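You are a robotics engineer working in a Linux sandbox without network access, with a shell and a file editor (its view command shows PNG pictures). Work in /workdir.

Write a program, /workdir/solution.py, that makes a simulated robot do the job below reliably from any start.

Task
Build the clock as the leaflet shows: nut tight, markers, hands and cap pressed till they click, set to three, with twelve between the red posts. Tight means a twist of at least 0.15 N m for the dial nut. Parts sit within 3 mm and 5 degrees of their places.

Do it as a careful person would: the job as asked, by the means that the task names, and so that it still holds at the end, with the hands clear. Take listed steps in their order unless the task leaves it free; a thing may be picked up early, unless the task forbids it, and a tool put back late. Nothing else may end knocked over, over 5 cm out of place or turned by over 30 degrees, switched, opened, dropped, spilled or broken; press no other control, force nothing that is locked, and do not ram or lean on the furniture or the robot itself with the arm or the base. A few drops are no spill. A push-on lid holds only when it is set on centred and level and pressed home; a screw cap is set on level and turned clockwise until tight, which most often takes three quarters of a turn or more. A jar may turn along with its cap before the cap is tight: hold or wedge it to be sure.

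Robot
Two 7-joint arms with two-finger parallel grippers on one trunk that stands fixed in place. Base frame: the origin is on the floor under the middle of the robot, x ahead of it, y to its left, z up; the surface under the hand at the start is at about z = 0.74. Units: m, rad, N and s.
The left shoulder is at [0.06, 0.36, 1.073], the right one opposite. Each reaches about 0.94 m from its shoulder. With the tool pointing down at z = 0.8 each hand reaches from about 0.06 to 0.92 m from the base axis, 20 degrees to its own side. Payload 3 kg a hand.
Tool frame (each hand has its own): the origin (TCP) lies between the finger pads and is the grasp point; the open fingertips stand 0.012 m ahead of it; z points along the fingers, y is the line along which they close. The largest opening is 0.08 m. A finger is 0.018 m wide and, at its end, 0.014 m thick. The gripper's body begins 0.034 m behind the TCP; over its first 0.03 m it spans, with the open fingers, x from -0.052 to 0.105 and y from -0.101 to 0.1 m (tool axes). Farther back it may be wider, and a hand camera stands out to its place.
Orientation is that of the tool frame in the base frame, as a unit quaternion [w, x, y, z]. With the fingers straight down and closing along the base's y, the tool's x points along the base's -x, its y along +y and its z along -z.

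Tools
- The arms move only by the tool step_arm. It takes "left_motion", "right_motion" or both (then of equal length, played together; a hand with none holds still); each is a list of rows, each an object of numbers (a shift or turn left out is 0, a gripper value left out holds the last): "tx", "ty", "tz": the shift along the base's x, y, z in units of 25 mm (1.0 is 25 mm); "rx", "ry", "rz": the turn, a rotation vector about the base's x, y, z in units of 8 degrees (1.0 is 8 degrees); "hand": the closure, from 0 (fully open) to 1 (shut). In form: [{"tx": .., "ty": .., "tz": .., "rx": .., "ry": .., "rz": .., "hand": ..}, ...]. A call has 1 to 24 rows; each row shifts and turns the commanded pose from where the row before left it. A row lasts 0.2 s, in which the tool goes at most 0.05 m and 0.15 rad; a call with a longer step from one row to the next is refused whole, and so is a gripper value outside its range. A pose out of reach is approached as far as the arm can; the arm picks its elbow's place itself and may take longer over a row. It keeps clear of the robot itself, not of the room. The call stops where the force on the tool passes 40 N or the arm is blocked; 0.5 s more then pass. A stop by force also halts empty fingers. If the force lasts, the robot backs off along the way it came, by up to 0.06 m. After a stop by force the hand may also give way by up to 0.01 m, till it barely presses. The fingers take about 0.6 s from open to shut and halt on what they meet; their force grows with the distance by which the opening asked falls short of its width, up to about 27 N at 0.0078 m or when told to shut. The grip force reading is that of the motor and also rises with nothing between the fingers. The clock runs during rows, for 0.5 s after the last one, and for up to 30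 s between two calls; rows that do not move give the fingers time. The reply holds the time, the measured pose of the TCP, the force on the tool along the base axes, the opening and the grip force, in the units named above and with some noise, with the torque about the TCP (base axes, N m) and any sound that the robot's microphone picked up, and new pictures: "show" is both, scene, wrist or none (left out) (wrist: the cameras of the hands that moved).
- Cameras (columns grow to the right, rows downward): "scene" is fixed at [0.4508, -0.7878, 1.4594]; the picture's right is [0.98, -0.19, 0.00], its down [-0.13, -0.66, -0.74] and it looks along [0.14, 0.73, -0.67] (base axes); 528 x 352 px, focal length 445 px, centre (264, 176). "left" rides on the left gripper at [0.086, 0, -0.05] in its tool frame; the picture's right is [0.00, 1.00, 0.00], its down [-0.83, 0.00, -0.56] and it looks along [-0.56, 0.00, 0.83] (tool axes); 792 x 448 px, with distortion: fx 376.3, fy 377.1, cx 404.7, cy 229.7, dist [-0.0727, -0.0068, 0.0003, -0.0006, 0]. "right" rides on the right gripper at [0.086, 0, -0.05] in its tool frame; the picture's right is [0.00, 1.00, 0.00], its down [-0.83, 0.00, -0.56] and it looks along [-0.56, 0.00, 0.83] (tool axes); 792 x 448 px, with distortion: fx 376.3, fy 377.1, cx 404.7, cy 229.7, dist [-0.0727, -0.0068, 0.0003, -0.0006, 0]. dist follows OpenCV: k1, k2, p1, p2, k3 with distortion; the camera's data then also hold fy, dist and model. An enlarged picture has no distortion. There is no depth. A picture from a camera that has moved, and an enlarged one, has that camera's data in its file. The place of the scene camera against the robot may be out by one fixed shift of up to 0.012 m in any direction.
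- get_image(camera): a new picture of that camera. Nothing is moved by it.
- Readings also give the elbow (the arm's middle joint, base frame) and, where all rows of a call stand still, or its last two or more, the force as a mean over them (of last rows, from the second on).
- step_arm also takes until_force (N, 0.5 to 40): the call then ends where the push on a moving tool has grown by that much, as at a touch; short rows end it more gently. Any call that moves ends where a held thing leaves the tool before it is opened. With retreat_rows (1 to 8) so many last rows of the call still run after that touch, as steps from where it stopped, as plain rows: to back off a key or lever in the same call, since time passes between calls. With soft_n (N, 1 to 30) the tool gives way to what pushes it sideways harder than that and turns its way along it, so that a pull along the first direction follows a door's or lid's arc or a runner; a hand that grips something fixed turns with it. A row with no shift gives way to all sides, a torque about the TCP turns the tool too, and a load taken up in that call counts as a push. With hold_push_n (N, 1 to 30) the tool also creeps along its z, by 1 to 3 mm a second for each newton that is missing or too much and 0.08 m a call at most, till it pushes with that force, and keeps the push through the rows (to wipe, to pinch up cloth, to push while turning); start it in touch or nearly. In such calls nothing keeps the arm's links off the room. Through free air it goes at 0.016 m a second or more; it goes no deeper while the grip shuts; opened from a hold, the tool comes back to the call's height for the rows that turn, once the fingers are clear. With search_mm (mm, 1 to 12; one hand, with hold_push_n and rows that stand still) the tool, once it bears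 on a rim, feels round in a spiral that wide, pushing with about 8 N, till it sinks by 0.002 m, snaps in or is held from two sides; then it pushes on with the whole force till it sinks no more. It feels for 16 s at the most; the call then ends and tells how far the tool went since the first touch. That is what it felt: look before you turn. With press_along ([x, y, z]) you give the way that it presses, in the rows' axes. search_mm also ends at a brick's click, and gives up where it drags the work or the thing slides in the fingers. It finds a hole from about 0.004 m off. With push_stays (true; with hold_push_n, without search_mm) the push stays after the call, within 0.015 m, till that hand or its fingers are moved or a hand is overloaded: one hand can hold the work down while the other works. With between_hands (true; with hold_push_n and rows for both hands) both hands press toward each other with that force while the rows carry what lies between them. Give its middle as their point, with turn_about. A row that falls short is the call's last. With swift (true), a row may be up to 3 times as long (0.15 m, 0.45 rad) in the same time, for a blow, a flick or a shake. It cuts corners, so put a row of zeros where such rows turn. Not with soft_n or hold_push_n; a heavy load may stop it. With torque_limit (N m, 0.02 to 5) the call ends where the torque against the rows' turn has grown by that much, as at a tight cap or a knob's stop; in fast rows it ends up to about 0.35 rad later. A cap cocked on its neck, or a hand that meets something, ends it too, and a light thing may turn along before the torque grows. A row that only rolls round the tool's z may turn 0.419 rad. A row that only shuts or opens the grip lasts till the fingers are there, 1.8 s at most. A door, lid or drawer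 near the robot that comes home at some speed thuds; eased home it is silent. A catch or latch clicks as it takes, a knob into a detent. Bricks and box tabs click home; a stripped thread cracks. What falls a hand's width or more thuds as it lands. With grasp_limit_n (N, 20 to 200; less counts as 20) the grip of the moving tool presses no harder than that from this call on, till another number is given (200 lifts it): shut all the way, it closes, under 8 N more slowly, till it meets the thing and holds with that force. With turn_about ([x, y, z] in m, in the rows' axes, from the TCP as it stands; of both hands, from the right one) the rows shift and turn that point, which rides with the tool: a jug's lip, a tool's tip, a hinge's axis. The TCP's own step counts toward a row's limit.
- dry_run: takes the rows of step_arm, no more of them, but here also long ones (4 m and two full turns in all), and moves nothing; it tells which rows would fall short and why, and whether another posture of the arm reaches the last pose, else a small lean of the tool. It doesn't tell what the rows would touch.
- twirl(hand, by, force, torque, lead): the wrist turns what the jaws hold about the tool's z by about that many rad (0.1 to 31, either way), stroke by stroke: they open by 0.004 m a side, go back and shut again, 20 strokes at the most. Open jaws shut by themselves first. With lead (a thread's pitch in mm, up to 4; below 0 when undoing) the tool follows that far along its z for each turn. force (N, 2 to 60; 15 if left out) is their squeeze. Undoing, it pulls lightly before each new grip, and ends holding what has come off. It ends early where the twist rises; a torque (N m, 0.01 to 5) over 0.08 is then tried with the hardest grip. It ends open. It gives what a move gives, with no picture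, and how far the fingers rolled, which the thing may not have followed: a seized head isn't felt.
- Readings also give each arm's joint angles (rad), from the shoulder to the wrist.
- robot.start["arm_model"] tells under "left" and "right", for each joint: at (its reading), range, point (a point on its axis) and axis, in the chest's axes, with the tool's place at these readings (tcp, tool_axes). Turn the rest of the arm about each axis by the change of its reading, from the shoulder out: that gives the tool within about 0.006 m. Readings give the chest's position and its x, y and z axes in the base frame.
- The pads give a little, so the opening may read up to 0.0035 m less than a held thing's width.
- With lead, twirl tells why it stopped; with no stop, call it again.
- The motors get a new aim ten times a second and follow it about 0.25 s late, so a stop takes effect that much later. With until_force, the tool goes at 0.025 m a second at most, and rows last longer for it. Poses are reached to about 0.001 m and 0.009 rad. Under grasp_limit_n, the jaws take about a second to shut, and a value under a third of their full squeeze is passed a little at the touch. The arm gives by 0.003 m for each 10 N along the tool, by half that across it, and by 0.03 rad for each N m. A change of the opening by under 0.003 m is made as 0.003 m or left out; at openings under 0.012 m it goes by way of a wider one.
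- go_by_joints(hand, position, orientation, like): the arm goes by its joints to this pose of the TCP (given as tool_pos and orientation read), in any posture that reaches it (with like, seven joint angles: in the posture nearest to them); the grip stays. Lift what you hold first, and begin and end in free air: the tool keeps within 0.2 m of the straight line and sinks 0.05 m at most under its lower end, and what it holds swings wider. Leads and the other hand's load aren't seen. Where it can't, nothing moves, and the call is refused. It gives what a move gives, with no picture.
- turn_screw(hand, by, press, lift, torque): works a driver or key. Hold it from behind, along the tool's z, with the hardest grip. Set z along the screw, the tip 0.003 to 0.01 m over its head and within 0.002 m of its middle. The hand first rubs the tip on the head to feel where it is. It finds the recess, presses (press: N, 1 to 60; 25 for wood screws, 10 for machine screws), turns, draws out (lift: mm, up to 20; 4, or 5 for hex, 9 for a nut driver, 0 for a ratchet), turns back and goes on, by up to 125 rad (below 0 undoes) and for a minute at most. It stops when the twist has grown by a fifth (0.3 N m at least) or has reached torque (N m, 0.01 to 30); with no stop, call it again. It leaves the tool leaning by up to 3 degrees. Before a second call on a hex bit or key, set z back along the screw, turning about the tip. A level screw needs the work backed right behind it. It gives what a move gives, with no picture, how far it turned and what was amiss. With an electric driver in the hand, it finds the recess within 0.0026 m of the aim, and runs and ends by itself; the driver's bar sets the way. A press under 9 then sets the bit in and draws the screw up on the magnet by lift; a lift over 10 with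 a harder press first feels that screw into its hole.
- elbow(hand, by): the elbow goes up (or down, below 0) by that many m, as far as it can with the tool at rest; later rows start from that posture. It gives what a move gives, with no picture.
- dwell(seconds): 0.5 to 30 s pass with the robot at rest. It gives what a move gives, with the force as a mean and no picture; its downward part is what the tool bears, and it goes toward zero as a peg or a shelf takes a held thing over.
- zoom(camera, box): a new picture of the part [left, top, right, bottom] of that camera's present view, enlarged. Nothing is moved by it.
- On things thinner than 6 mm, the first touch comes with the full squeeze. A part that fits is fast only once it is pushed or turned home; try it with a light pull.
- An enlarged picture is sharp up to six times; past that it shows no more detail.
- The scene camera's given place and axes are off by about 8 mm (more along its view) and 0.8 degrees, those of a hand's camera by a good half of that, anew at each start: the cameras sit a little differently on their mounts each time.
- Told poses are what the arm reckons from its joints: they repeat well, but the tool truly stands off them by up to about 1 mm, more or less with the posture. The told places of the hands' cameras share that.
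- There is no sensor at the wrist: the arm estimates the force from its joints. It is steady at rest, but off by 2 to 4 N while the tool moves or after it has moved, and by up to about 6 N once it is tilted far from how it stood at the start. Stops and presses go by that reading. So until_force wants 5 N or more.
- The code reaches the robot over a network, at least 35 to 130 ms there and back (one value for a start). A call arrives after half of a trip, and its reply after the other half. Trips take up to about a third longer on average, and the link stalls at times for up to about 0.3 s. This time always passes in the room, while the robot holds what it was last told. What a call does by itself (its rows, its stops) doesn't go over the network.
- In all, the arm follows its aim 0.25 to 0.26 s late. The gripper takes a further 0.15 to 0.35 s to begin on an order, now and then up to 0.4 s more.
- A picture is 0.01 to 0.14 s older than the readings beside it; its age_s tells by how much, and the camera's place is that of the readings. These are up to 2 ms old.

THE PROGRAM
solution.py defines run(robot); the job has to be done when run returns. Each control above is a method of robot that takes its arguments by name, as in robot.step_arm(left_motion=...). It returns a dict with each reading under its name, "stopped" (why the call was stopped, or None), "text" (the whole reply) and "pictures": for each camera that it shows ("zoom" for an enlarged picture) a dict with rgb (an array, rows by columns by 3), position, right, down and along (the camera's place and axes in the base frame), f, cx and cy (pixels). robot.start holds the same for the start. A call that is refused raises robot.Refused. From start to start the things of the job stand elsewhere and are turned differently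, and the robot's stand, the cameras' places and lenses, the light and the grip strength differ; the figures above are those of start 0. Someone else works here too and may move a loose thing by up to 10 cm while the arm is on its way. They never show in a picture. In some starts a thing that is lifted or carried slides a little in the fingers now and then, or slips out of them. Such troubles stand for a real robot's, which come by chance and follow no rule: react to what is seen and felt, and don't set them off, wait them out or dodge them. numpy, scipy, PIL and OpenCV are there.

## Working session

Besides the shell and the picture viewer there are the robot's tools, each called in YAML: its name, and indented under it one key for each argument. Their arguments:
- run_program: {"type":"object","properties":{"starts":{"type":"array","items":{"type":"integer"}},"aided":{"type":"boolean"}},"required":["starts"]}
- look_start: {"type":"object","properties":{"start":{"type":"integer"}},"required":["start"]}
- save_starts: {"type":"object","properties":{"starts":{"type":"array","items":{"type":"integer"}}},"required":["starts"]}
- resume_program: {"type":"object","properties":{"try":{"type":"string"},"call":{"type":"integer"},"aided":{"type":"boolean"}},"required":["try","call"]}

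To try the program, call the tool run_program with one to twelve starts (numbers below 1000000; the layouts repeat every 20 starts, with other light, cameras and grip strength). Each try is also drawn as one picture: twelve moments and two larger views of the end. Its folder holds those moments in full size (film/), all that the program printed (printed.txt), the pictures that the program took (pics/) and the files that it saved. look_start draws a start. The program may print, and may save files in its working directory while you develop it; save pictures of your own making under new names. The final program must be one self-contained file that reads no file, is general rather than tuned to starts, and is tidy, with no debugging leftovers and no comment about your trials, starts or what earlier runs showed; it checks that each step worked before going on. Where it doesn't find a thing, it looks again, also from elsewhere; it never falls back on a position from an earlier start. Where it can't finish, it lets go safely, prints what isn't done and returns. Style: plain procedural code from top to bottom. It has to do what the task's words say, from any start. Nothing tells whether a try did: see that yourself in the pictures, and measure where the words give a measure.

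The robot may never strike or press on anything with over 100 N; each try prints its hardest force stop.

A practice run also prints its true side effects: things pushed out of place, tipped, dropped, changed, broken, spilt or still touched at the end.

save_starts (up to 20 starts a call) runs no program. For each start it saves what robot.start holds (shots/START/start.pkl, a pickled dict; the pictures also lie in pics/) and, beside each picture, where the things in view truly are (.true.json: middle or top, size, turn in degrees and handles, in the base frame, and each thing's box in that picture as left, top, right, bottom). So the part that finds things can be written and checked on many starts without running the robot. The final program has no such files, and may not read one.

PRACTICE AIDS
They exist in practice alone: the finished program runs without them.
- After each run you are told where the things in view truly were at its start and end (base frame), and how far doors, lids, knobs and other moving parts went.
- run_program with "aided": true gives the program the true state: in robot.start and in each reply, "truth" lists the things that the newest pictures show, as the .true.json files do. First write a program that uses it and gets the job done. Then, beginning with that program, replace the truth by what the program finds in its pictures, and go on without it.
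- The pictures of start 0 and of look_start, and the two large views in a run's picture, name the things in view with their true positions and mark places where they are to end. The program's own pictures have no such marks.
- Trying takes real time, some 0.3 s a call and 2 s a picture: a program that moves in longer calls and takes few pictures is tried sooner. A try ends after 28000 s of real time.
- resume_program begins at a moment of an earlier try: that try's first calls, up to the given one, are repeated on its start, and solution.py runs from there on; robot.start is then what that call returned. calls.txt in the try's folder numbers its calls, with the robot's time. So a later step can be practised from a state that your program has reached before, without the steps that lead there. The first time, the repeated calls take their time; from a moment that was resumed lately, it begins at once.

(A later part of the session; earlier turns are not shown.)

```bash
cd /workdir; cat dev/p2_vision.py dev/p3_find.py
```

```text
# ---------------------------------------------------------------- outlines
# An outline is a function of the eye's place in a thing's frame. It gives rows of points on the
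# thing's visible edges, each followed by the edge's direction.

def ring(radius, z, count=48, centre=(0, 0)):
    angles = (np.arange(count) + 0.5) * 2 * np.pi / count
    return np.c_[radius * heading(angles) + [centre[0], centre[1], z], heading(angles + np.pi / 2)]


def segment(a, b, count=8):
    a, b = np.array(a, float), np.array(b, float)
    return np.c_[np.linspace(a, b, count + 2)[1:-1], np.tile(unit(b - a), (count, 1))]


def carried(pose, edges):
    return np.c_[place(pose, edges[:, :3]), edges[:, 3:] @ pose[:3, :3].T]


def facing(edges, eye):
    """Which points of an anticlockwise level edge have their outer side toward the eye."""
    return (np.cross(edges[:, 3:], UP) * (eye - edges[:, :3])).sum(1) > 0


def flanks(radius, low, high, eye, count=6):
    """The two straight edges of an upright cylinder."""
    distance = np.hypot(eye[0], eye[1])
    if distance < 2 * radius or distance * (high - low) < 1.2 * MM * np.linalg.norm(eye):
        return np.zeros((0, 6))
    feet = radius * heading(bearing(eye) + np.array([-1, 1]) * np.arccos(radius / distance))
    return np.vstack([segment(foot + low * UP, foot + high * UP, count) for foot in feet])


def round_outline(part, eye):
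    """A disc, ring, marker, cap or hub with the middle of its top at the origin."""
    foot, rim = ring(part.radius, -part.height), ring(part.radius - 0.2 * part.bevel, -0.4 * part.bevel)
    edges = [foot[facing(foot, eye)]]
    if part.bore:
        edges += [ring(part.bore, 0, 32), ring(part.radius - part.bevel, 0)]
    else:
        edges += [flanks(part.radius, -part.height, -part.bevel, eye), rim[~facing(rim, eye)]]
    for a, b in zip(part.blade, part.blade[1:]):
        for side in (-1, 1):
            z = 0.8 * MM - part.height
            edges.append(segment((a[0], side * a[1], z), (b[0], side * b[1], z), 12))
    return np.vstack(edges)


def box_silhouette(half, low, high, eye, count, rounding=0.0):
    """The level edges of a square box that stand against the background."""
    edges = []
    for angle in np.arange(4) * np.pi / 2:
        slant = np.arctan2(eye @ heading(angle) - half, eye[2] - high)
        x = half - rounding * (1 - np.cos(slant))
        z = (low + rounding if slant > 0 else high - rounding) - rounding * np.sin(slant)
        edges.append(carried(upright((0, 0, 0), angle), segment((x, -0.9 * half, z), (x, 0.9 * half, z), count)))
    return np.vstack(edges)


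def shaft_outline(eye, above=0.0):
    """The movement's bush, tube and spindle above a height, with the origin in the middle of the case's foot."""
    edges, low = [], max(above, CASE_HEIGHT)
    for radius, high in SHAFT:
        if high > low + 2 * MM:
            rim = ring(radius, high, 16)
            edges += [flanks(radius, low + 0.5 * MM, high - MM, eye, 10)]
            edges += [rim[facing(rim, eye) != (high == SHAFT[-1][1])]]
            low = high
    return np.vstack(edges)


def case_outline(eye):
    return np.vstack([box_silhouette(CASE_HALF, 0, CASE_HEIGHT, eye, 14, 3.2 * MM), shaft_outline(eye)])


def movement_outline(eye):
    edges = [case_outline(eye)]
    reach, half, z = HANGER
    if eye[0] > -0.6 * eye[2]:
        edges += [segment((reach, -half, z), (reach, half, z))]
        edges += [segment((reach - 10 * MM, y, z), (reach, y, z), 5) for y in (-half, half)]
    return np.vstack(edges)


def hole_places():
    """The twelve marker holes in the panel's frame."""
    return HOLE_CIRCLE * heading(np.arange(12) * np.pi / 6)


def hole_kind(hour):
    return "small marker" if hour % 3 else "large marker"


def hole_outline(kind, eye):
    return ring(HOLE_RADIUS[kind], 0, 24)


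def panel_outline(eye):
    edges = [ring(HOLE_RADIUS[hole_kind(hour)], 0, 12, centre) for hour, centre in enumerate(hole_places())]
    edges.append(ring(HOLE_RADIUS["shaft"], 0, 12))
    edges.append(box_silhouette(PANEL_HALF, -PANEL_THICKNESS, 0, eye, 20))
    return np.vstack(edges)


def cradle_outline(eye):
    """The tops of the posts' guides and of the pocket's walls; the red posts stand toward +x."""
    edges = []
    for angle in np.arange(4) * np.pi / 2:
        side = []
        for y in (-1, 1):
            side += [segment((x, y * POST[0], GUIDE_TOP), (x, y * 91 * MM, GUIDE_TOP), 6) for x in (93.8 * MM, POST[1])]
            side += [segment((x, y * 12 * MM, POCKET_TOP), (x, y * 28 * MM, POCKET_TOP), 5) for x in (30.4 * MM, 36 * MM)]
            side += [segment((POST[0], y * POST[0], SEAT), (POST[0], y * 88 * MM, SEAT), 4)]
        edges.append(carried(upright((0, 0, 0), angle), np.vstack(side)))
    return np.vstack(edges)


# ---------------------------------------------------------------- matching outlines to pictures

def lookup(image, pixels, outside=0):
    """An image's values at these pixels, without interpolation."""
    x, y = np.rint(pixels[..., 0]).astype(int), np.rint(pixels[..., 1]).astype(int)
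    inside = (x >= 0) & (y >= 0) & (x < image.shape[1]) & (y < image.shape[0])
    values = image[y.clip(0, image.shape[0] - 1), x.clip(0, image.shape[1] - 1)]
    return np.where(inside.reshape(inside.shape + (1,) * (image.ndim - 2)), values, outside)


def edge_field(shade, clear):
    """At each pixel a complex number: its size tells how surely there is an edge, its angle twice the normal's."""
    smooth = cv2.GaussianBlur(shade, (0, 0), 0.8)
    gx, gy = (cv2.Sobel(smooth, -1, *order) / 8 for order in ((1, 0), (0, 1)))
    field = ((gx * gx - gy * gy).sum(2) + 2j * (gx * gy).sum(2)) / ((gx * gx + gy * gy).sum(2) + 0.004)
    return field * cv2.erode(clear, np.ones((5, 5), np.uint8))


def pixels_per_metre(view, point):
    return view.f / max((point - view.camera[:3, 3]) @ view.camera[:3, 2], 0.02)


def traced(view, outline, pose):
    """An outline's points in the room, their pixels and the edge's normals in the picture."""
    edges = carried(pose, outline(place(inverse(pose), view.camera[:3, 3])))
    pixels = project(view, edges[:, :3])
    along = project(view, edges[:, :3] + 0.1 * MM * edges[:, 3:]) - pixels
    return edges[:, :3], pixels, unit(along[:, ::-1] * [1, -1] + 1e-12)


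def search(views, outline, poses, span, step, axes=np.eye(3)[:2]):
    """Tries each pose on a grid of shifts along two axes. Returns the best pose and its score, at most 1."""
    ticks = np.arange(-span, span + step / 2, step)
    grid = np.stack(np.meshgrid(ticks, ticks), -1).reshape(-1, 2)
    best, best_score = poses[0], -1.0
    for pose in poses:
        scores, seen, count = np.zeros(len(grid)), np.zeros(len(grid)), 0
        for view in views:
            shrink = max(1, int(0.8 * step * pixels_per_metre(view, pose[:3, 3]) + 0.5))
            if shrink not in view.fields:
                height, width = np.array(view.clear.shape) // shrink
                shade = view.shade[:height * shrink, :width * shrink].reshape(height, shrink, width, shrink, 3)
                clear = view.clear[shrink // 2::shrink, shrink // 2::shrink][:height, :width]
                view.fields[shrink] = edge_field(shade.mean((1, 3)), np.ascontiguousarray(clear))
            points, pixels, normals = traced(view, outline, pose)
            rates = np.stack([(project(view, points + MM * axis) - pixels) / MM for axis in axes])
            moved = (pixels + np.tensordot(grid, rates, 1) + 0.5) / shrink - 0.5
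            field = lookup(view.fields[shrink], moved)
            scores += (field * (normals[:, 0] - 1j * normals[:, 1]) ** 2).real.sum(1)
            seen += (field != 0).sum(1)
            count += len(points)
        scores /= np.maximum(seen, 0.5 * count)
        if scores.max() > best_score:
            best, best_score = frame(grid[scores.argmax()] @ axes) @ pose, scores.max()
    return best, best_score


def nearby_edges(view, pixels, normals, reach):
    """For each pixel: how far along its normal the best edge lies, how sure it is, and whether it is in view."""
    blur = max(0.7, reach / 6)
    step = blur / 2
    offsets = np.arange(-np.ceil(reach / step) - 6, np.ceil(reach / step) + 7) * step
    across = pixels[:, None] + offsets[:, None] * normals[:, None]
    profile = 0
    for sideways in np.array([-2, -1, 0, 1, 2]) * max(1, blur / 2):
        spots = (across + sideways * normals[:, None, ::-1] * [1, -1]).astype(np.float32)
        profile += np.exp(cv2.remap(view.shade, spots[..., 0], spots[..., 1], cv2.INTER_LINEAR, None, cv2.BORDER_REPLICATE))
    profile /= profile.mean(1, keepdims=True)
    slope = np.linalg.norm(gaussian_filter1d(profile, 2, axis=1, order=1, mode="nearest"), axis=2) * 6
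    before, at, after = slope[:, 4:-6], slope[:, 5:-5], slope[:, 6:-4]
    sure = at ** 2 / (at ** 2 + 0.15 ** 2) * ((at >= before) & (at > after))
    rows, best = np.arange(len(pixels)), (sure * np.sqrt(at) * np.exp(-(offsets[5:-5] / reach) ** 2)).argmax(1)
    before, at, after = before[rows, best], at[rows, best], after[rows, best]
    found = offsets[5:-5][best] + step * np.clip(0.5 * (after - before) / (2 * at - before - after + 1e-9), -1, 1)
    return found, sure[rows, best], lookup(view.clear, across[:, 4:-4]).all(1)


def doubts(level=0.0, height=0.0, yaw=0.0, lean=0.0, ray=np.zeros(3), axes=np.eye(3)):
    """Rows of a shift and a turn by which a pose may well be off; ray is one more shift."""
    rows = np.diag([level, level, height, lean, lean, yaw]) @ np.kron(np.eye(2), axes.T)
    return np.vstack([rows, np.r_[ray, 0, 0, 0]])


def along_ray(view, point, length):
    return length * unit(point - view.camera[:3, 3])


def fit(views, outline, pose, doubt, reach=MM):
    """Fits an outline to the pictures' edges. Returns the pose and the share of the outline that was seen."""
    fitted, x = pose, np.zeros(len(doubt))
    for narrowing in (1, 1, 0.5, 0.5, 0.3, 0.3):
        rows, misses, sures, count = [], [], [], 0
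        for view in views:
            window = max(2.0, narrowing * reach * pixels_per_metre(view, fitted[:3, 3]))
            points, pixels, normals = traced(view, outline, fitted)
            found, sure, seen = nearby_edges(view, pixels, normals, window)
            shifts = doubt[:, None, :3] + np.cross(doubt[:, None, 3:], points - fitted[:3, 3])
            rates = ((project(view, points + 0.01 * shifts) - pixels) * normals).sum(2).T / 0.01
            tolerance = max(0.7, window / 4)
            rows.append(rates[seen] / tolerance)
            misses.append(found[seen] / tolerance)
            sures.append(sure[seen])
            count += len(points)
        rows, misses, sures = np.vstack(rows), np.concatenate(misses), np.concatenate(sures)
        change = np.zeros(len(doubt))
        for _ in range(6):
            weights = 0.3 * sures / (1 + (misses - rows @ change) ** 2) ** 2
            change = np.linalg.solve(rows.T * weights @ rows + np.eye(len(doubt)), rows.T * weights @ misses - x)
        x += change
        shift, spin = (x @ doubt).reshape(2, 3)
        fitted = frame(pose[:3, 3] + shift, turn(spin) @ pose[:3, :3])
    matched = (sures > 0.3) & (np.abs(misses - rows @ change) < 1.8)
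    return fitted, matched.sum() / max(len(matched), 0.5 * count)


def colour(view, points):
    """The median colour at these points: brightness, red over green and green over blue, as logarithms."""
    pixels = project(view, points)
    shades = lookup(view.shade, pixels)[lookup(view.clear, pixels) > 0]
    if len(shades) == 0:
        return np.full(3, np.nan)
    return np.median(np.c_[shades.mean(1), shades[:, 0] - shades[:, 1], shades[:, 1] - shades[:, 2]], 0)


def plan_view(view, z, step):
    """The picture as seen from above if all lay at the height z: the points, their shades and which are seen."""
    x, y = np.meshgrid(np.arange(0.2, 0.95, step), np.arange(-0.75, 0.6, step), indexing="ij")
    points = np.stack([x, y, np.full_like(x, z)], -1)
    pixels = project(view, points).astype(np.float32)
    clear = lookup(view.clear, pixels).astype(np.uint8)
    rows, columns = (np.flatnonzero(clear.any(axis)) for axis in (1, 0))
    window = np.s_[rows[0]:rows[-1] + 1, columns[0]:columns[-1] + 1]
    shade = cv2.remap(view.shade, pixels[window][..., 0], pixels[window][..., 1], cv2.INTER_LINEAR)
    return points[window], shade, np.ascontiguousarray(clear[window])


def peaks(points, scores, least, spacing):
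    """The points at a score map's local maxima above a least score, best first."""
    found = (scores == maximum_filter(scores, spacing)) & (scores > least)
    return points[found][np.argsort(-scores[found])]


def circles(view, z, radius, least=0.3):
    """The middles of level circles of this radius at the height z."""
    step = 0.7 * MM
    points, shade, clear = plan_view(view, z, step)
    field = edge_field(shade, clear)
    ticks = np.arange(-int(radius / step) - 3, int(radius / step) + 4)
    spots = ticks[None] + 1j * ticks[:, None]
    weights = np.exp(-0.5 * (np.abs(spots) - radius / step) ** 2 / 0.6)
    kernel = weights * np.exp(2j * np.angle(spots)) / weights.sum()
    scores = sum(cv2.filter2D(np.float32(part(field)), -1, np.float32(part(kernel))) for part in (np.real, np.imag))
    return peaks(points, scores, least, 11)


# ---------------------------------------------------------------- finding things

def turned(pose, angles):
    return [pose @ upright((0, 0, 0), angle) for angle in angles]


def tint_fits(view, name, pose):
    part = PARTS[name]
    face = np.vstack([ring(part.bore + share * (part.radius - part.bore), 0, 16) for share in (0.3, 0.5, 0.7)])
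    _, red, yellow = colour(view, place(pose, face[:, :3]))
    return {"red": red > 0.55 and yellow < 0.3, "gold": yellow > 0.5, "grey": max(abs(red), abs(yellow)) < 0.17}[part.tint]


def find_parts(view, name, z=None):
    """The poses of all upright parts of this kind that a picture shows, best first."""
    part, found = PARTS[name], []
    outline = partial(round_outline, part)
    z = W.table + part.top if z is None else z
    for centre in circles(view, z, part.radius - 0.4 * part.bevel)[:60]:
        pose = upright(centre)
        if not tint_fits(view, name, pose):
            continue
        if len(part.blade):
            pose = search([view], outline, turned(pose, np.arange(0, 360, 2) * DEG), 0, 0.7 * MM)[0]
        pose, seen = fit([view], outline, pose, doubts(MM, yaw=3 * DEG * bool(len(part.blade)),
                                                       ray=along_ray(view, centre, W.mount_doubt[view.hand])))
        if seen > 0.7 and all(apart(pose[:3, 3], other[:3, 3]) > part.radius for _, other in found):
            found.append((seen, pose))
    return [pose for _, pose in sorted(found, key=lambda item: -item[0])]


def find_panel(view, z):
    """The panel by its circle of holes, or None."""
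    points, shade, clear = plan_view(view, z, MM)
    light = shade[..., 2]
    depth = cv2.morphologyEx(light, cv2.MORPH_BLACKHAT, np.ones((13, 13), np.uint8)) * clear
    holes = peaks(points, cv2.GaussianBlur(depth, (0, 0), 1.5), 0.5, 13)[:200]
    best, best_seen = None, 0.5
    for centre in holes:
        spokes = (holes - centre)[np.abs(np.linalg.norm(holes - centre, axis=1) - HOLE_CIRCLE) < 5 * MM]
        votes = np.exp(12j * bearing(spokes.T)).sum()
        if abs(votes) > 5:
            poses = turned(upright(centre, np.angle(votes) / 12), np.array([-30, 0, 30]) * DEG)
            pose = search([view], panel_outline, poses, 3 * MM, 1.5 * MM)[0]
            pose, seen = fit([view], panel_outline, pose, doubts(5 * MM, 10 * MM, 3 * DEG), 4 * MM)
            if seen > best_seen:
                best, best_seen = pose, seen
    return best


def find_cradle(view):
    """The cradle by its red posts, with x toward the side between them, or None."""
    points, shade, clear = plan_view(view, W.table + 45 * MM, MM)
    red = np.float32((shade[..., 0] - shade[..., 1] > 0.6) & (shade[..., 1] - shade[..., 2] < 0.25)) * clear
    posts = peaks(points, cv2.GaussianBlur(red, (0, 0), 9), 0.45, 41)[:6]
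    spacing, best, best_seen = POST[0] + POST[1], None, 0.45
    for a in posts:
        for b in posts:
            if abs(apart(a, b) - spacing) < 20 * MM:
                yaw = bearing(b - a) - np.pi / 2
                centre = np.r_[((a + b - spacing * heading(yaw)) / 2)[:2], W.table]
                poses = turned(upright(centre, yaw), np.arange(-5, 6) * DEG)
                pose = search([view], cradle_outline, poses, 14 * MM, MM)[0]
                pose, seen = fit([view], cradle_outline, pose, doubts(2 * MM, 2 * MM, 2 * DEG), 1.5 * MM)
                if seen > best_seen:
                    best, best_seen = pose, seen
    return best


def leaning(pose, angles, count=12):
    """A pose and the same one tipped by each angle to all sides, about the middle of the movement's case."""
    middle = frame((0, 0, CASE_HEIGHT / 2))
    return [pose] + [pose @ middle @ frame(rotation=turn(angle * axis)) @ inverse(middle)
                     for angle in angles for axis in heading(np.arange(count) * 2 * np.pi / count)]


def find_movements(view):
    """Places where a dark case with a brass shaft over it may stand, best first."""
    points, shade, clear = plan_view(view, W.table + 20 * MM, MM)
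    light = shade.mean(2)
    bright = cv2.dilate(cv2.GaussianBlur(light, (0, 0), 5), np.ones((91, 91), np.uint8))
    dark = np.float32((light < bright - 0.55) & (np.abs(shade[..., 0] - shade[..., 2]) < 0.22)) * clear
    scores = cv2.GaussianBlur(dark, (0, 0), 14) - cv2.GaussianBlur(dark, (0, 0), 45)
    found = []
    for centre in peaks(points, scores, 0.22, 51)[:5]:
        poses = turned(upright(np.r_[centre[:2], W.table + BOARD]), np.arange(0, 90, 5) * DEG)
        pose, score = search([view], case_outline, poses, 12 * MM, 2 * MM)
        if score > 0.3:
            found.append((score, pose))
    return [pose for _, pose in sorted(found, key=lambda item: -item[0])]


def fit_movement(views, rough):
    """The movement, level or tipped, with x toward its hanger, and the share of its outline that was seen."""
    best, best_seen = rough, 0.0
    for lift in (-8 * MM, -2 * MM, 4 * MM):
        poses = leaning(frame(lift * UP) @ rough, np.arange(6, 32, 6) * DEG, 16)
        pose = search(views, case_outline, poses, 12 * MM, 2 * MM)[0]
        pose = search(views, case_outline, turned(pose, np.arange(0, 90, 3) * DEG), 4 * MM, 2 * MM)[0]
        pose = fit(views, case_outline, pose, doubts(3 * MM, 3 * MM, 5 * DEG, 5 * DEG), 5 * MM)[0]
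        pose = search(views, movement_outline, turned(pose, np.arange(4) * np.pi / 2), 0, MM)[0]
        pose, seen = fit(views, movement_outline, pose, doubts(2 * MM, 2 * MM, 3 * DEG, 3 * DEG), 1.5 * MM)
        if seen > best_seen:
            best, best_seen = pose, seen
    return best, best_seen


# ---------------------------------------------------------------- calibrating the hand cameras

def solve_mount(views, outlines, marks, size_known):
    """The camera's true place on the hand, from upright round marks seen at several turns of the wrist.
    Returns the marks' true places and how closely the pictures agree."""
    def group(eye):
        return np.vstack([carried(frame(mark), outline(eye - mark)) for outline, mark in zip(outlines, marks)])

    def moved(x):
        return marks + np.c_[x[7:].reshape(-1, 2), np.full(len(marks), x[6])]

    def misses(x):
        for view in views:
            view.camera = view.tool @ W.mount[hand] @ nudge(x)
        places = moved(x)
        off = [(project(view, places[index]) - pixel) / pixels_per_metre(view, places[index])
               for view, index, pixel in sightings]
        return np.r_[np.ravel(off), 1e-3 * x, 10 * size_known * (np.sqrt(places.var(0).sum()) - size)] / MM

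    hand, size, spread = views[0].hand, np.sqrt(marks.var(0).sum()), np.inf
    for span in (24 * MM, 2 * MM):
        sightings = []
        for view in views:
            shift = search([view], group, [frame()], span, span / 12)[0][:3, 3]
            for index, (outline, mark) in enumerate(zip(outlines, marks)):
                pose = search([view], outline, [frame(mark + shift)], 2 * MM + span / 8, 0.5 * MM)[0]
                pose, seen = fit([view], outline, pose, doubts(2 * MM, ray=along_ray(view, mark, span / 2)))
                if seen > 0.6:
                    sightings.append((view, index, project(view, pose[:3, 3])))
        if len(sightings) < 0.6 * len(views) * len(marks):
            return marks, np.inf
        x = least_squares(misses, np.zeros(7 + 2 * len(marks)), loss="soft_l1", f_scale=0.3, x_scale=MM).x
        spread = np.percentile(np.abs(misses(x)[:2 * len(sightings)]), 85) * MM
        marks = moved(x)
        W.mount[hand] = W.mount[hand] @ nudge(x)
    return marks, spread
```

```bash
cd /workdir; cat dev/p6_parts.py
```

```text
# ---------------------------------------------------------------- picking up the round parts

def part_size(part):
    return part.blade[-1][0] if len(part.blade) else part.radius


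def part_doubts(part, level, height):
    return doubts(level, height, 3 * DEG if len(part.blade) else 0.0)


def hide_part(view, part, pose, margin=MM):
    hide(view, place(pose, np.vstack([ring(part.radius + margin, z, 12)[:, :3] for z in (margin, -part.height - margin)])))
    if part.pin:
        hide(view, place(pose, np.vstack([ring(3.5 * MM, -part.height - z, 12)[:, :3] for z in (0, part.pin)])))
    if len(part.blade):
        hide(view, place(pose, [(x, side * (y + margin), -part.height) for x, y in part.blade for side in (-1, 1)]
                         + [(0, side * 4 * MM, -part.height) for side in (-1, 1)]))


def measure_part(hand, name, rough, yaw):
    """Comes down over a part, looking at it from two heights. Returns its pose, or None if it is not there."""
    part, pose, views = PARTS[name], rough, []
    outline = partial(round_outline, part)
    for height, span in ((W.table + CARRY - rough[2, 3], 12 * MM), (FINGERTIP + 22 * MM, 6 * MM)):
        travel(hand, pose_at(pose[:3, 3] + height * UP, yaw))
        views.append(close_view(hand, place(pose, [(0, 0, 0), (part_size(part), 0, 0)]), part.radius + span + 4 * MM))
        pose = search(views[-1:], outline, [pose], span, 0.5 * MM)[0]
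        doubt = part_doubts(part, MM, 0) + doubts(ray=along_ray(views[-1], pose[:3, 3], 3 * MM))
        pose, seen = fit(views[-1:], outline, pose, doubt)
        if seen < 0.5:
            print("   not there", name, pose[:3, 3] * 1000, round(seen, 2))
            return None
    pose, seen = fit(views, outline, pose, part_doubts(part, 2 * MM, 3 * MM), 2 * MM)
    print("   part", name, pose[:3, 3] * 1000, round(seen, 2), [bool(tint_fits(view, name, pose)) for view in views])
    return pose if seen > 0.6 and any(tint_fits(view, name, pose) for view in views) else None


def grip_pose(part, pose, yaw):
    return pose_at(pose[:3, 3] + (FINGERTIP - part.grip) * UP, yaw)


def grip_yaw(hand, name, pose, pointing):
    """The tool's yaw for taking a part: clear of the clock, and across the blade of a hand that is to point a given way."""
    part, position, blade = PARTS[name], pose[:3, 3], bearing(pose[:, 0])
    if len(part.blade):
        yaws = [yaw for yaw in yaw_choices(hand, position, [blade, blade + np.pi])
                if yaw_choices(hand, W.cradle[:3, 3], [yaw + pointing - blade])]
    else:
        yaws = yaw_choices(hand, position, np.arange(-90, 91, 15) * DEG)
    return max(yaws, key=lambda yaw: min(clearance(grip_pose(part, pose, yaw)), 8 * MM) - abs(yaw) * MM, default=None)


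def take_part(hand, name, rough, yaw):
    """Picks up a round part by its rim, if it is there."""
    part = PARTS[name]
    set_jaws(hand, 2 * part.radius + 10 * MM)
    pose = measure_part(hand, name, rough, yaw)
    if pose is None:
        return
    goal = grip_pose(part, pose, yaw + wrap(bearing(pose[:, 0]) - bearing(rough[:, 0])))
    move(hand, raised(goal, part.grip + 4 * MM), 0.1)
    if touch_down(hand, goal[2], step=2 * MM):
        lift(hand, 0.7 * MM)
    if pose_now(hand)[2] > goal[2] + part.grip / 2 or not grip(hand, 2 * part.radius, name == "rubber washer"):
        set_jaws(hand, 2 * part.radius + 10 * MM)
        raise Trouble(f"the {name} could not be gripped")
    W.held = SimpleNamespace(hand=hand, name=name, width=2 * part.radius, pose=inverse(tool_now(hand)) @ pose, home=goal)
    W.held.pose[1, 3] = 0
    print("   grip", W.held.pose[:3, 3] * 1000, round(goal[3] / DEG), round(clearance(goal) * 1000))
    move(hand, raised(W.aim[hand], 10 * MM), 0.025)
    rise(hand)


def fetch(name, hand, pointing=None):
    """Gets a part of this kind into the hand, unless it is still there from an earlier attempt."""
    part = PARTS[name]
    for view in look_around(hand) if W.held is None else []:
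        for rough in sorted(find_parts(view, name), key=lambda pose: apart(pose[:3, 3], shoulder(hand))):
            for seen in W.views:
                hide_part(seen, part, rough, 4 * MM)
            yaw = grip_yaw(hand, name, rough, pointing)
            if yaw is not None and spare_reach(hand, grip_pose(part, rough, yaw)) > 5 * MM:
                take_part(hand, name, rough, yaw)
            if W.held is not None:
                return
    if W.held is None:
        raise Trouble(f"the {name} was not found")


def measure_held(view):
    """Measures again how the part sits in the jaws, and masks it in the picture."""
    part, held = PARTS[W.held.name], W.held.pose
    if not holds(W.held.hand, W.held.width):
        raise Trouble(f"the {W.held.name} slipped out of the fingers")
    outline = partial(round_outline, part)
    axes = view.tool[:3, :3]
    pose = search([view], outline, [view.tool @ held], 3 * MM, 0.3 * MM, axes.T[:2])[0]
    doubt = doubts(2 * MM, 0.1 * MM, 3 * DEG * bool(len(part.blade)), axes=axes)
    pose, seen = fit([view], outline, pose, doubt, 0.7 * MM)
    again = inverse(view.tool) @ pose
    print("   held", again[:3, 3] * 1000, "was", held[:3, 3] * 1000, turn_vector(again[:3, :3] @ held[:3, :3].T) / DEG, round(seen, 2))
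    if abs(again[0, 3] - held[0, 3]) < 1.3 * MM:
        again[0, 3] = (again[0, 3] + held[0, 3]) / 2
    W.held.pose = again
    hide_part(view, part, pose)


def tool_with(position, yaw):
    """The tool pose at this yaw that has the held part upright, with the middle of its foot at a position."""
    pose = pose_at(np.zeros(3), yaw)
    axis = (tool_frame(pose) @ W.held.pose)[:3, 2]
    pose[4:] = np.cross(axis, UP)[:2] / np.sinc(np.arccos(np.clip(axis[2], -1, 1)) / np.pi)
    pose[:3] = position - place(tool_frame(pose) @ W.held.pose, [0, 0, -PARTS[W.held.name].height])
    return pose


def held_point():
    return place(tool_now(W.held.hand), W.held.pose[:3, 3])


def part_at(hand, name, foot, pointing=None):
    """Looks whether a part stands at this point or up to a few millimetres higher. Returns the pose of its foot, or None."""
    part = PARTS[name]
    outline = partial(round_outline, part)
    for yaw in (0, -60 * DEG, 40 * DEG):
        travel(hand, pose_at(foot + 52 * MM * UP, yaw))
        tip = place(upright(foot, pointing or 0.0), [part_size(part), 0, 0])
        view = close_view(hand, [foot + part.height * UP, tip], part.radius + 10 * MM)
        poses = [upright(foot + (part.height + up) * UP, pointing or 0.0) for up in np.arange(-MM, 5 * MM, 0.4 * MM)]
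        pose = search([view], outline, poses, 1.2 * MM, 0.4 * MM, [heading(yaw + np.pi / 2), np.zeros(3)])[0]
        if len(part.blade):
            pose = search([view], outline, turned(pose, np.arange(-180, 180) * DEG), 0, 0.4 * MM)[0]
        pose, seen = fit([view], outline, pose, part_doubts(part, 0.3 * MM, MM), 0.7 * MM)
        print("   sits", name, (pose[:3, 3] - foot - part.height * UP) * 1000, round(wrap(bearing(pose[:, 0]) - (pointing or 0)) / DEG, 1), round(seen, 2), bool(tint_fits(view, name, pose)))
        if seen > 0.55:
            return pose @ frame(-part.height * UP)
    return None


def already_there(hand, name, foot, pointing=None):
    """Whether an earlier attempt has left the part in its place."""
    return W.attempt > 0 and W.held is None and part_at(hand, name, foot, pointing) is not None


# ---------------------------------------------------------------- putting parts on the shaft

def shaft_point(height):
    return place(W.movement, [0, 0, height])


def measure_shaft(views, covered):
    outline = partial(shaft_outline, above=covered)
    pose = search(views, outline, [W.movement], 4 * MM, 0.4 * MM)[0]
    pose, seen = fit(views, outline, pose, doubts(MM, 0.3 * MM), 0.6 * MM)
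    print("   shaft", pose[:3, 3] * 1000, (pose - W.movement)[:3, 3] * 1000, round(seen, 2))
    if seen < 0.5:
        raise Trouble("the shaft is not where it was")
    W.movement = pose


def blade_yaw(pointing):
    """The tool's yaw over the clock at which the held hand points this way."""
    hand = W.held.hand
    yaw = pointing - bearing((TOOL_DOWN @ W.held.pose[:3, :3])[:, 0])
    choices = [wrap(yaw) + turns * 2 * np.pi for turns in (-1, 0, 1)]
    return max(choices, key=lambda choice: spare_roll(hand, pose_at(W.movement[:3, 3], choice)))


def over_shaft(seat, pointing=None):
    """Brings the held part just over the shaft's tip, measuring both. Returns the tool pose that has it on its seat."""
    hand, part, views = W.held.hand, PARTS[W.held.name], []
    yaw = 0.0 if pointing is None else blade_yaw(pointing)
    aside = max((yaw - 50 * DEG, yaw + 50 * DEG), key=lambda look: spare_roll(hand, pose_at(W.movement[:3, 3], look)))
    for look in (aside, yaw):
        beside = 13 * MM * bool(len(part.blade)) * heading(look + np.pi / 2)
        (move if views else travel)(hand, tool_with(shaft_point(SHAFT[-1][1]) + 10 * MM * UP + beside, look))
        tip = place(tool_now(hand) @ W.held.pose, [part_size(part), 0, -part.height])
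        views.append(close_view(hand, [shaft_point(seat), held_point(), tip], part.radius + 6 * MM))
        measure_held(views[-1])
    measure_shaft(views, seat)
    yaw = 0.0 if pointing is None else blade_yaw(pointing)
    move(hand, tool_with(shaft_point(SHAFT[-1][1] + 2 * MM), yaw), 0.05)
    return tool_with(shaft_point(seat), yaw)


def slide_on(hand, goal, slack):
    """Lowers the held part to within some slack of its seat, feeling for the opening where it bears on a rim."""
    for _ in range(4):
        touch_down(hand, goal[2] - 2.5 * MM, step=1.5 * MM)
        print("   down", (pose_now(hand) - goal)[:3] * 1000)
        if pose_now(hand)[2] < goal[2] + slack:
            return
        push(hand, 8, search_mm=3)
        print("   searched", (pose_now(hand) - goal)[:3] * 1000)
        if pose_now(hand)[2] < goal[2] + slack:
            return
    raise Trouble(f"the {W.held.name} does not go on")


def press_with_fingers(hand, name, foot, force):
    """Presses on a part's top with the fingertips, which stand to both sides of the shaft if it goes through."""
    part = PARTS[name]
    pose = pose_at(foot + (part.height + FINGERTIP) * UP)
    set_jaws(hand, {"hour hand": 6 * MM, "minute hand": 6 * MM}.get(name, 3 * part.bore))
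    travel(hand, raised(pose, 8 * MM))
    touch_down(hand, pose[2] - 3 * MM)
    push(hand, force)
    print("   top press", (pose_now(hand) - pose)[:3] * 1000)
    lift(hand, 30 * MM)


def fit_washer(name):
    hand = "left"
    if not already_there(hand, name, shaft_point(SEATS[name])):
        fetch(name, hand)
        slide_on(hand, over_shaft(SEATS[name]), 4 * MM)
        let_go()
    for _ in range(3):
        foot = shaft_point(SEATS[name])
        pose = part_at(hand, name, foot)
        if pose is not None and pose[2, 3] < foot[2] + 1.5 * MM:
            return
        press_with_fingers(hand, name, foot, 6)
    raise Trouble(f"the {name} does not lie flat in its place")


def follow_wrist(hand):
    """Takes up the tool's pose after the wrist has turned by itself."""
    W.aim[hand][3] = SIDE[hand] * reading(hand, "joint angles")[6] + azimuth(hand, W.aim[hand])
    W.aim[hand] = pose_now(hand)


def nut_is_tight(hand):
    """Whether a short further turn meets a twist well over the one asked for."""
    width = 2 * PARTS["dial nut"].radius
    if spare_roll(hand, W.aim[hand] - np.r_[0, 0, 0, 30 * DEG, 0, 0]) < 0:
        move(hand, W.aim[hand] + np.r_[0, 0, 0, 45 * DEG, 0, 0])
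    gripped, start = grip(hand, width), W.aim[hand].copy()
    stopped = play({hand: [start - np.r_[0, 0, 0, angle, 0, 0] for angle in np.arange(3, 16, 3) * DEG]}, torque_limit=NUT_TWIST)
    print("   twist", round((pose_now(hand) - start)[3] / DEG, 1), stopped)
    set_jaws(hand, width + 10 * MM)
    return gripped and stopped is not None and "torque" in stopped


def tighten_nut():
    hand, name = "left", "dial nut"
    part = PARTS[name]
    pose = part_at(hand, name, shaft_point(SEATS[name] + 3 * MM)) if W.attempt and W.held is None else None
    if pose is None:
        fetch(name, hand)
        slide_on(hand, over_shaft(SEATS[name]), 8.2 * MM)
        W.held = None
    else:
        set_jaws(hand, 2 * part.radius + 10 * MM)
        move(hand, grip_pose(part, frame(part.height * UP) @ pose, W.aim[hand][3]), 0.03)
    for _ in range(6):
        stopped = note(W.robot.twirl(hand=hand, by=31, force=15, torque=NUT_TWIST, lead=NUT_PITCH / MM))["stopped"]
        follow_wrist(hand)
        if stopped and nut_is_tight(hand):
            break
    else:
        raise Trouble("the dial nut does not come tight")
    lift(hand, 30 * MM)
    foot = shaft_point(SEATS[name])
    pose = part_at(hand, name, foot)
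    if pose is None or pose[2, 3] > foot[2] + 1.5 * MM:
        raise Trouble("the dial nut is not down on its washer")


def click_home(hand, name, foot):
    """Presses the held part home, and then with the fingertips if no click was heard."""
    if W.held is not None:
        push(hand, 20)
        print("   pushed", W.clicks)
        let_go()
    for force in (28, 34):
        if W.clicks:
            return
        if part_at(hand, name, foot) is None:
            raise Trouble(f"the {name} is not in its place")
        press_with_fingers(hand, name, foot, force)
    if not W.clicks:
        raise Trouble(f"the {name} does not click")


def set_hand(hand, name, pointing):
    """Checks where a mounted hand points, and turns it by its hub if it is off."""
    part = PARTS[name]
    for _ in range(3):
        pose = part_at(hand, name, shaft_point(SEATS[name]), pointing)
        if pose is None:
            break
        error = wrap(pointing - bearing(pose[:, 0]))
        if abs(error) < 2.5 * DEG:
            return
        yaw = grip_yaw(hand, name, frame(part.height * UP) @ pose, pointing)
        goal = grip_pose(part, frame(part.height * UP) @ pose, yaw)
        set_jaws(hand, 2 * part.radius + 8 * MM)
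        travel(hand, raised(goal, 25 * MM))
        move(hand, goal, 0.03)
        grip(hand, 2 * part.radius)
        play(lines({hand: goal + np.r_[0, 0, 0, error, 0, 0]}, 0.03), torque_limit=0.2)
        set_jaws(hand, 2 * part.radius + 8 * MM)
        lift(hand, 30 * MM)
    raise Trouble(f"the {name} does not point as it should")


def fit_hand(name, hand, hour):
    pointing = bearing(W.cradle[:, 0]) - hour * np.pi / 6
    if not already_there(hand, name, shaft_point(SEATS[name]), pointing):
        fetch(name, hand, pointing)
        slide_on(hand, over_shaft(SEATS[name], pointing), 3 * MM)
    click_home(hand, name, shaft_point(SEATS[name]))
    set_hand(hand, name, pointing)


def fit_cap():
    hand, name = "left", "cap"
    if not already_there(hand, name, shaft_point(SEATS[name])):
        fetch(name, hand)
        slide_on(hand, over_shaft(SEATS[name]), 2.2 * MM)
    click_home(hand, name, shaft_point(SEATS[name]))


# ---------------------------------------------------------------- the markers

def hole_point(hour):
    return place(W.panel, hole_places()[hour])


def dial_outline(eye):
    """The panel's edges, its empty holes and the markers in the others."""
    edges = [box_silhouette(PANEL_HALF, -PANEL_THICKNESS, 0, eye, 20)]
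    for hour, centre in enumerate(hole_places()):
        part = PARTS[hole_kind(hour)]
        top = centre + part.height * UP
        edges.append(carried(frame(top), round_outline(part, eye - top))[::3] if hour in W.filled
                     else ring(HOLE_RADIUS[hole_kind(hour)], 0, 20, centre))
    return np.vstack(edges)


def over_hole(hour):
    """Brings the held marker just over its hole, measuring both. Returns the tool pose that has it on its seat."""
    hand, part = W.held.hand, PARTS[W.held.name]
    travel(hand, tool_with(hole_point(hour) + 60 * MM * UP, 0.0))
    view = close_view(hand, hole_point(hour), 70 * MM)
    hide_part(view, part, view.tool @ W.held.pose, 3 * MM)
    pose = search([view], dial_outline, [W.panel], 5 * MM, 0.5 * MM)[0]
    pose, seen = fit([view], dial_outline, pose, doubts(2 * MM, MM, DEG))
    print("   dial", (pose - W.panel)[:3, 3] * 1000, round(seen, 2))
    if seen < 0.5:
        raise Trouble("the panel is not where it was")
    W.movement[:2, 3] += (pose - W.panel)[:2, 3]
    W.panel = pose
    move(hand, tool_with(hole_point(hour) + (part.pin + 9 * MM) * UP, 0.0))
    views = [view, close_view(hand, [hole_point(hour), held_point()], 14 * MM)]
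    measure_held(views[-1])
    outline = partial(hole_outline, hole_kind(hour))
    hole = search(views[-1:], outline, [upright(hole_point(hour))], 3 * MM, 0.3 * MM)[0]
    hole, seen = fit(views[-1:], outline, hole, doubts(MM, 0.3 * MM), 0.6 * MM)
    print("   hole", hour, (hole[:3, 3] - hole_point(hour)) * 1000, round(seen, 2))
    if seen < 0.6:
        raise Trouble("the hole is not to be seen")
    middle = (hole[:3, 3] + hole_point(hour)) / 2
    move(hand, tool_with(middle + (part.pin + 1.5 * MM) * UP, 0.0), 0.03)
    return tool_with(middle, 0.0)


def left_reach(hour):
    return spare_reach("left", pose_at(hole_point(hour) + 14 * MM * UP))


def set_marker(name):
    """Sets a marker into one of the empty holes of its size, the farthest first: those may need the right hand."""
    if W.attempt == 0:
        W.hour = min((hour for hour in range(12) if hole_kind(hour) == name and hour not in W.filled), key=left_reach)
    hand = W.held.hand if W.held else "left" if left_reach(W.hour) > 20 * MM else "right"
    if not already_there(hand, name, hole_point(W.hour)):
        fetch(name, hand)
        slide_on(hand, over_hole(W.hour), 3 * MM)
    click_home(hand, name, hole_point(W.hour))
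    W.filled.add(W.hour)
```

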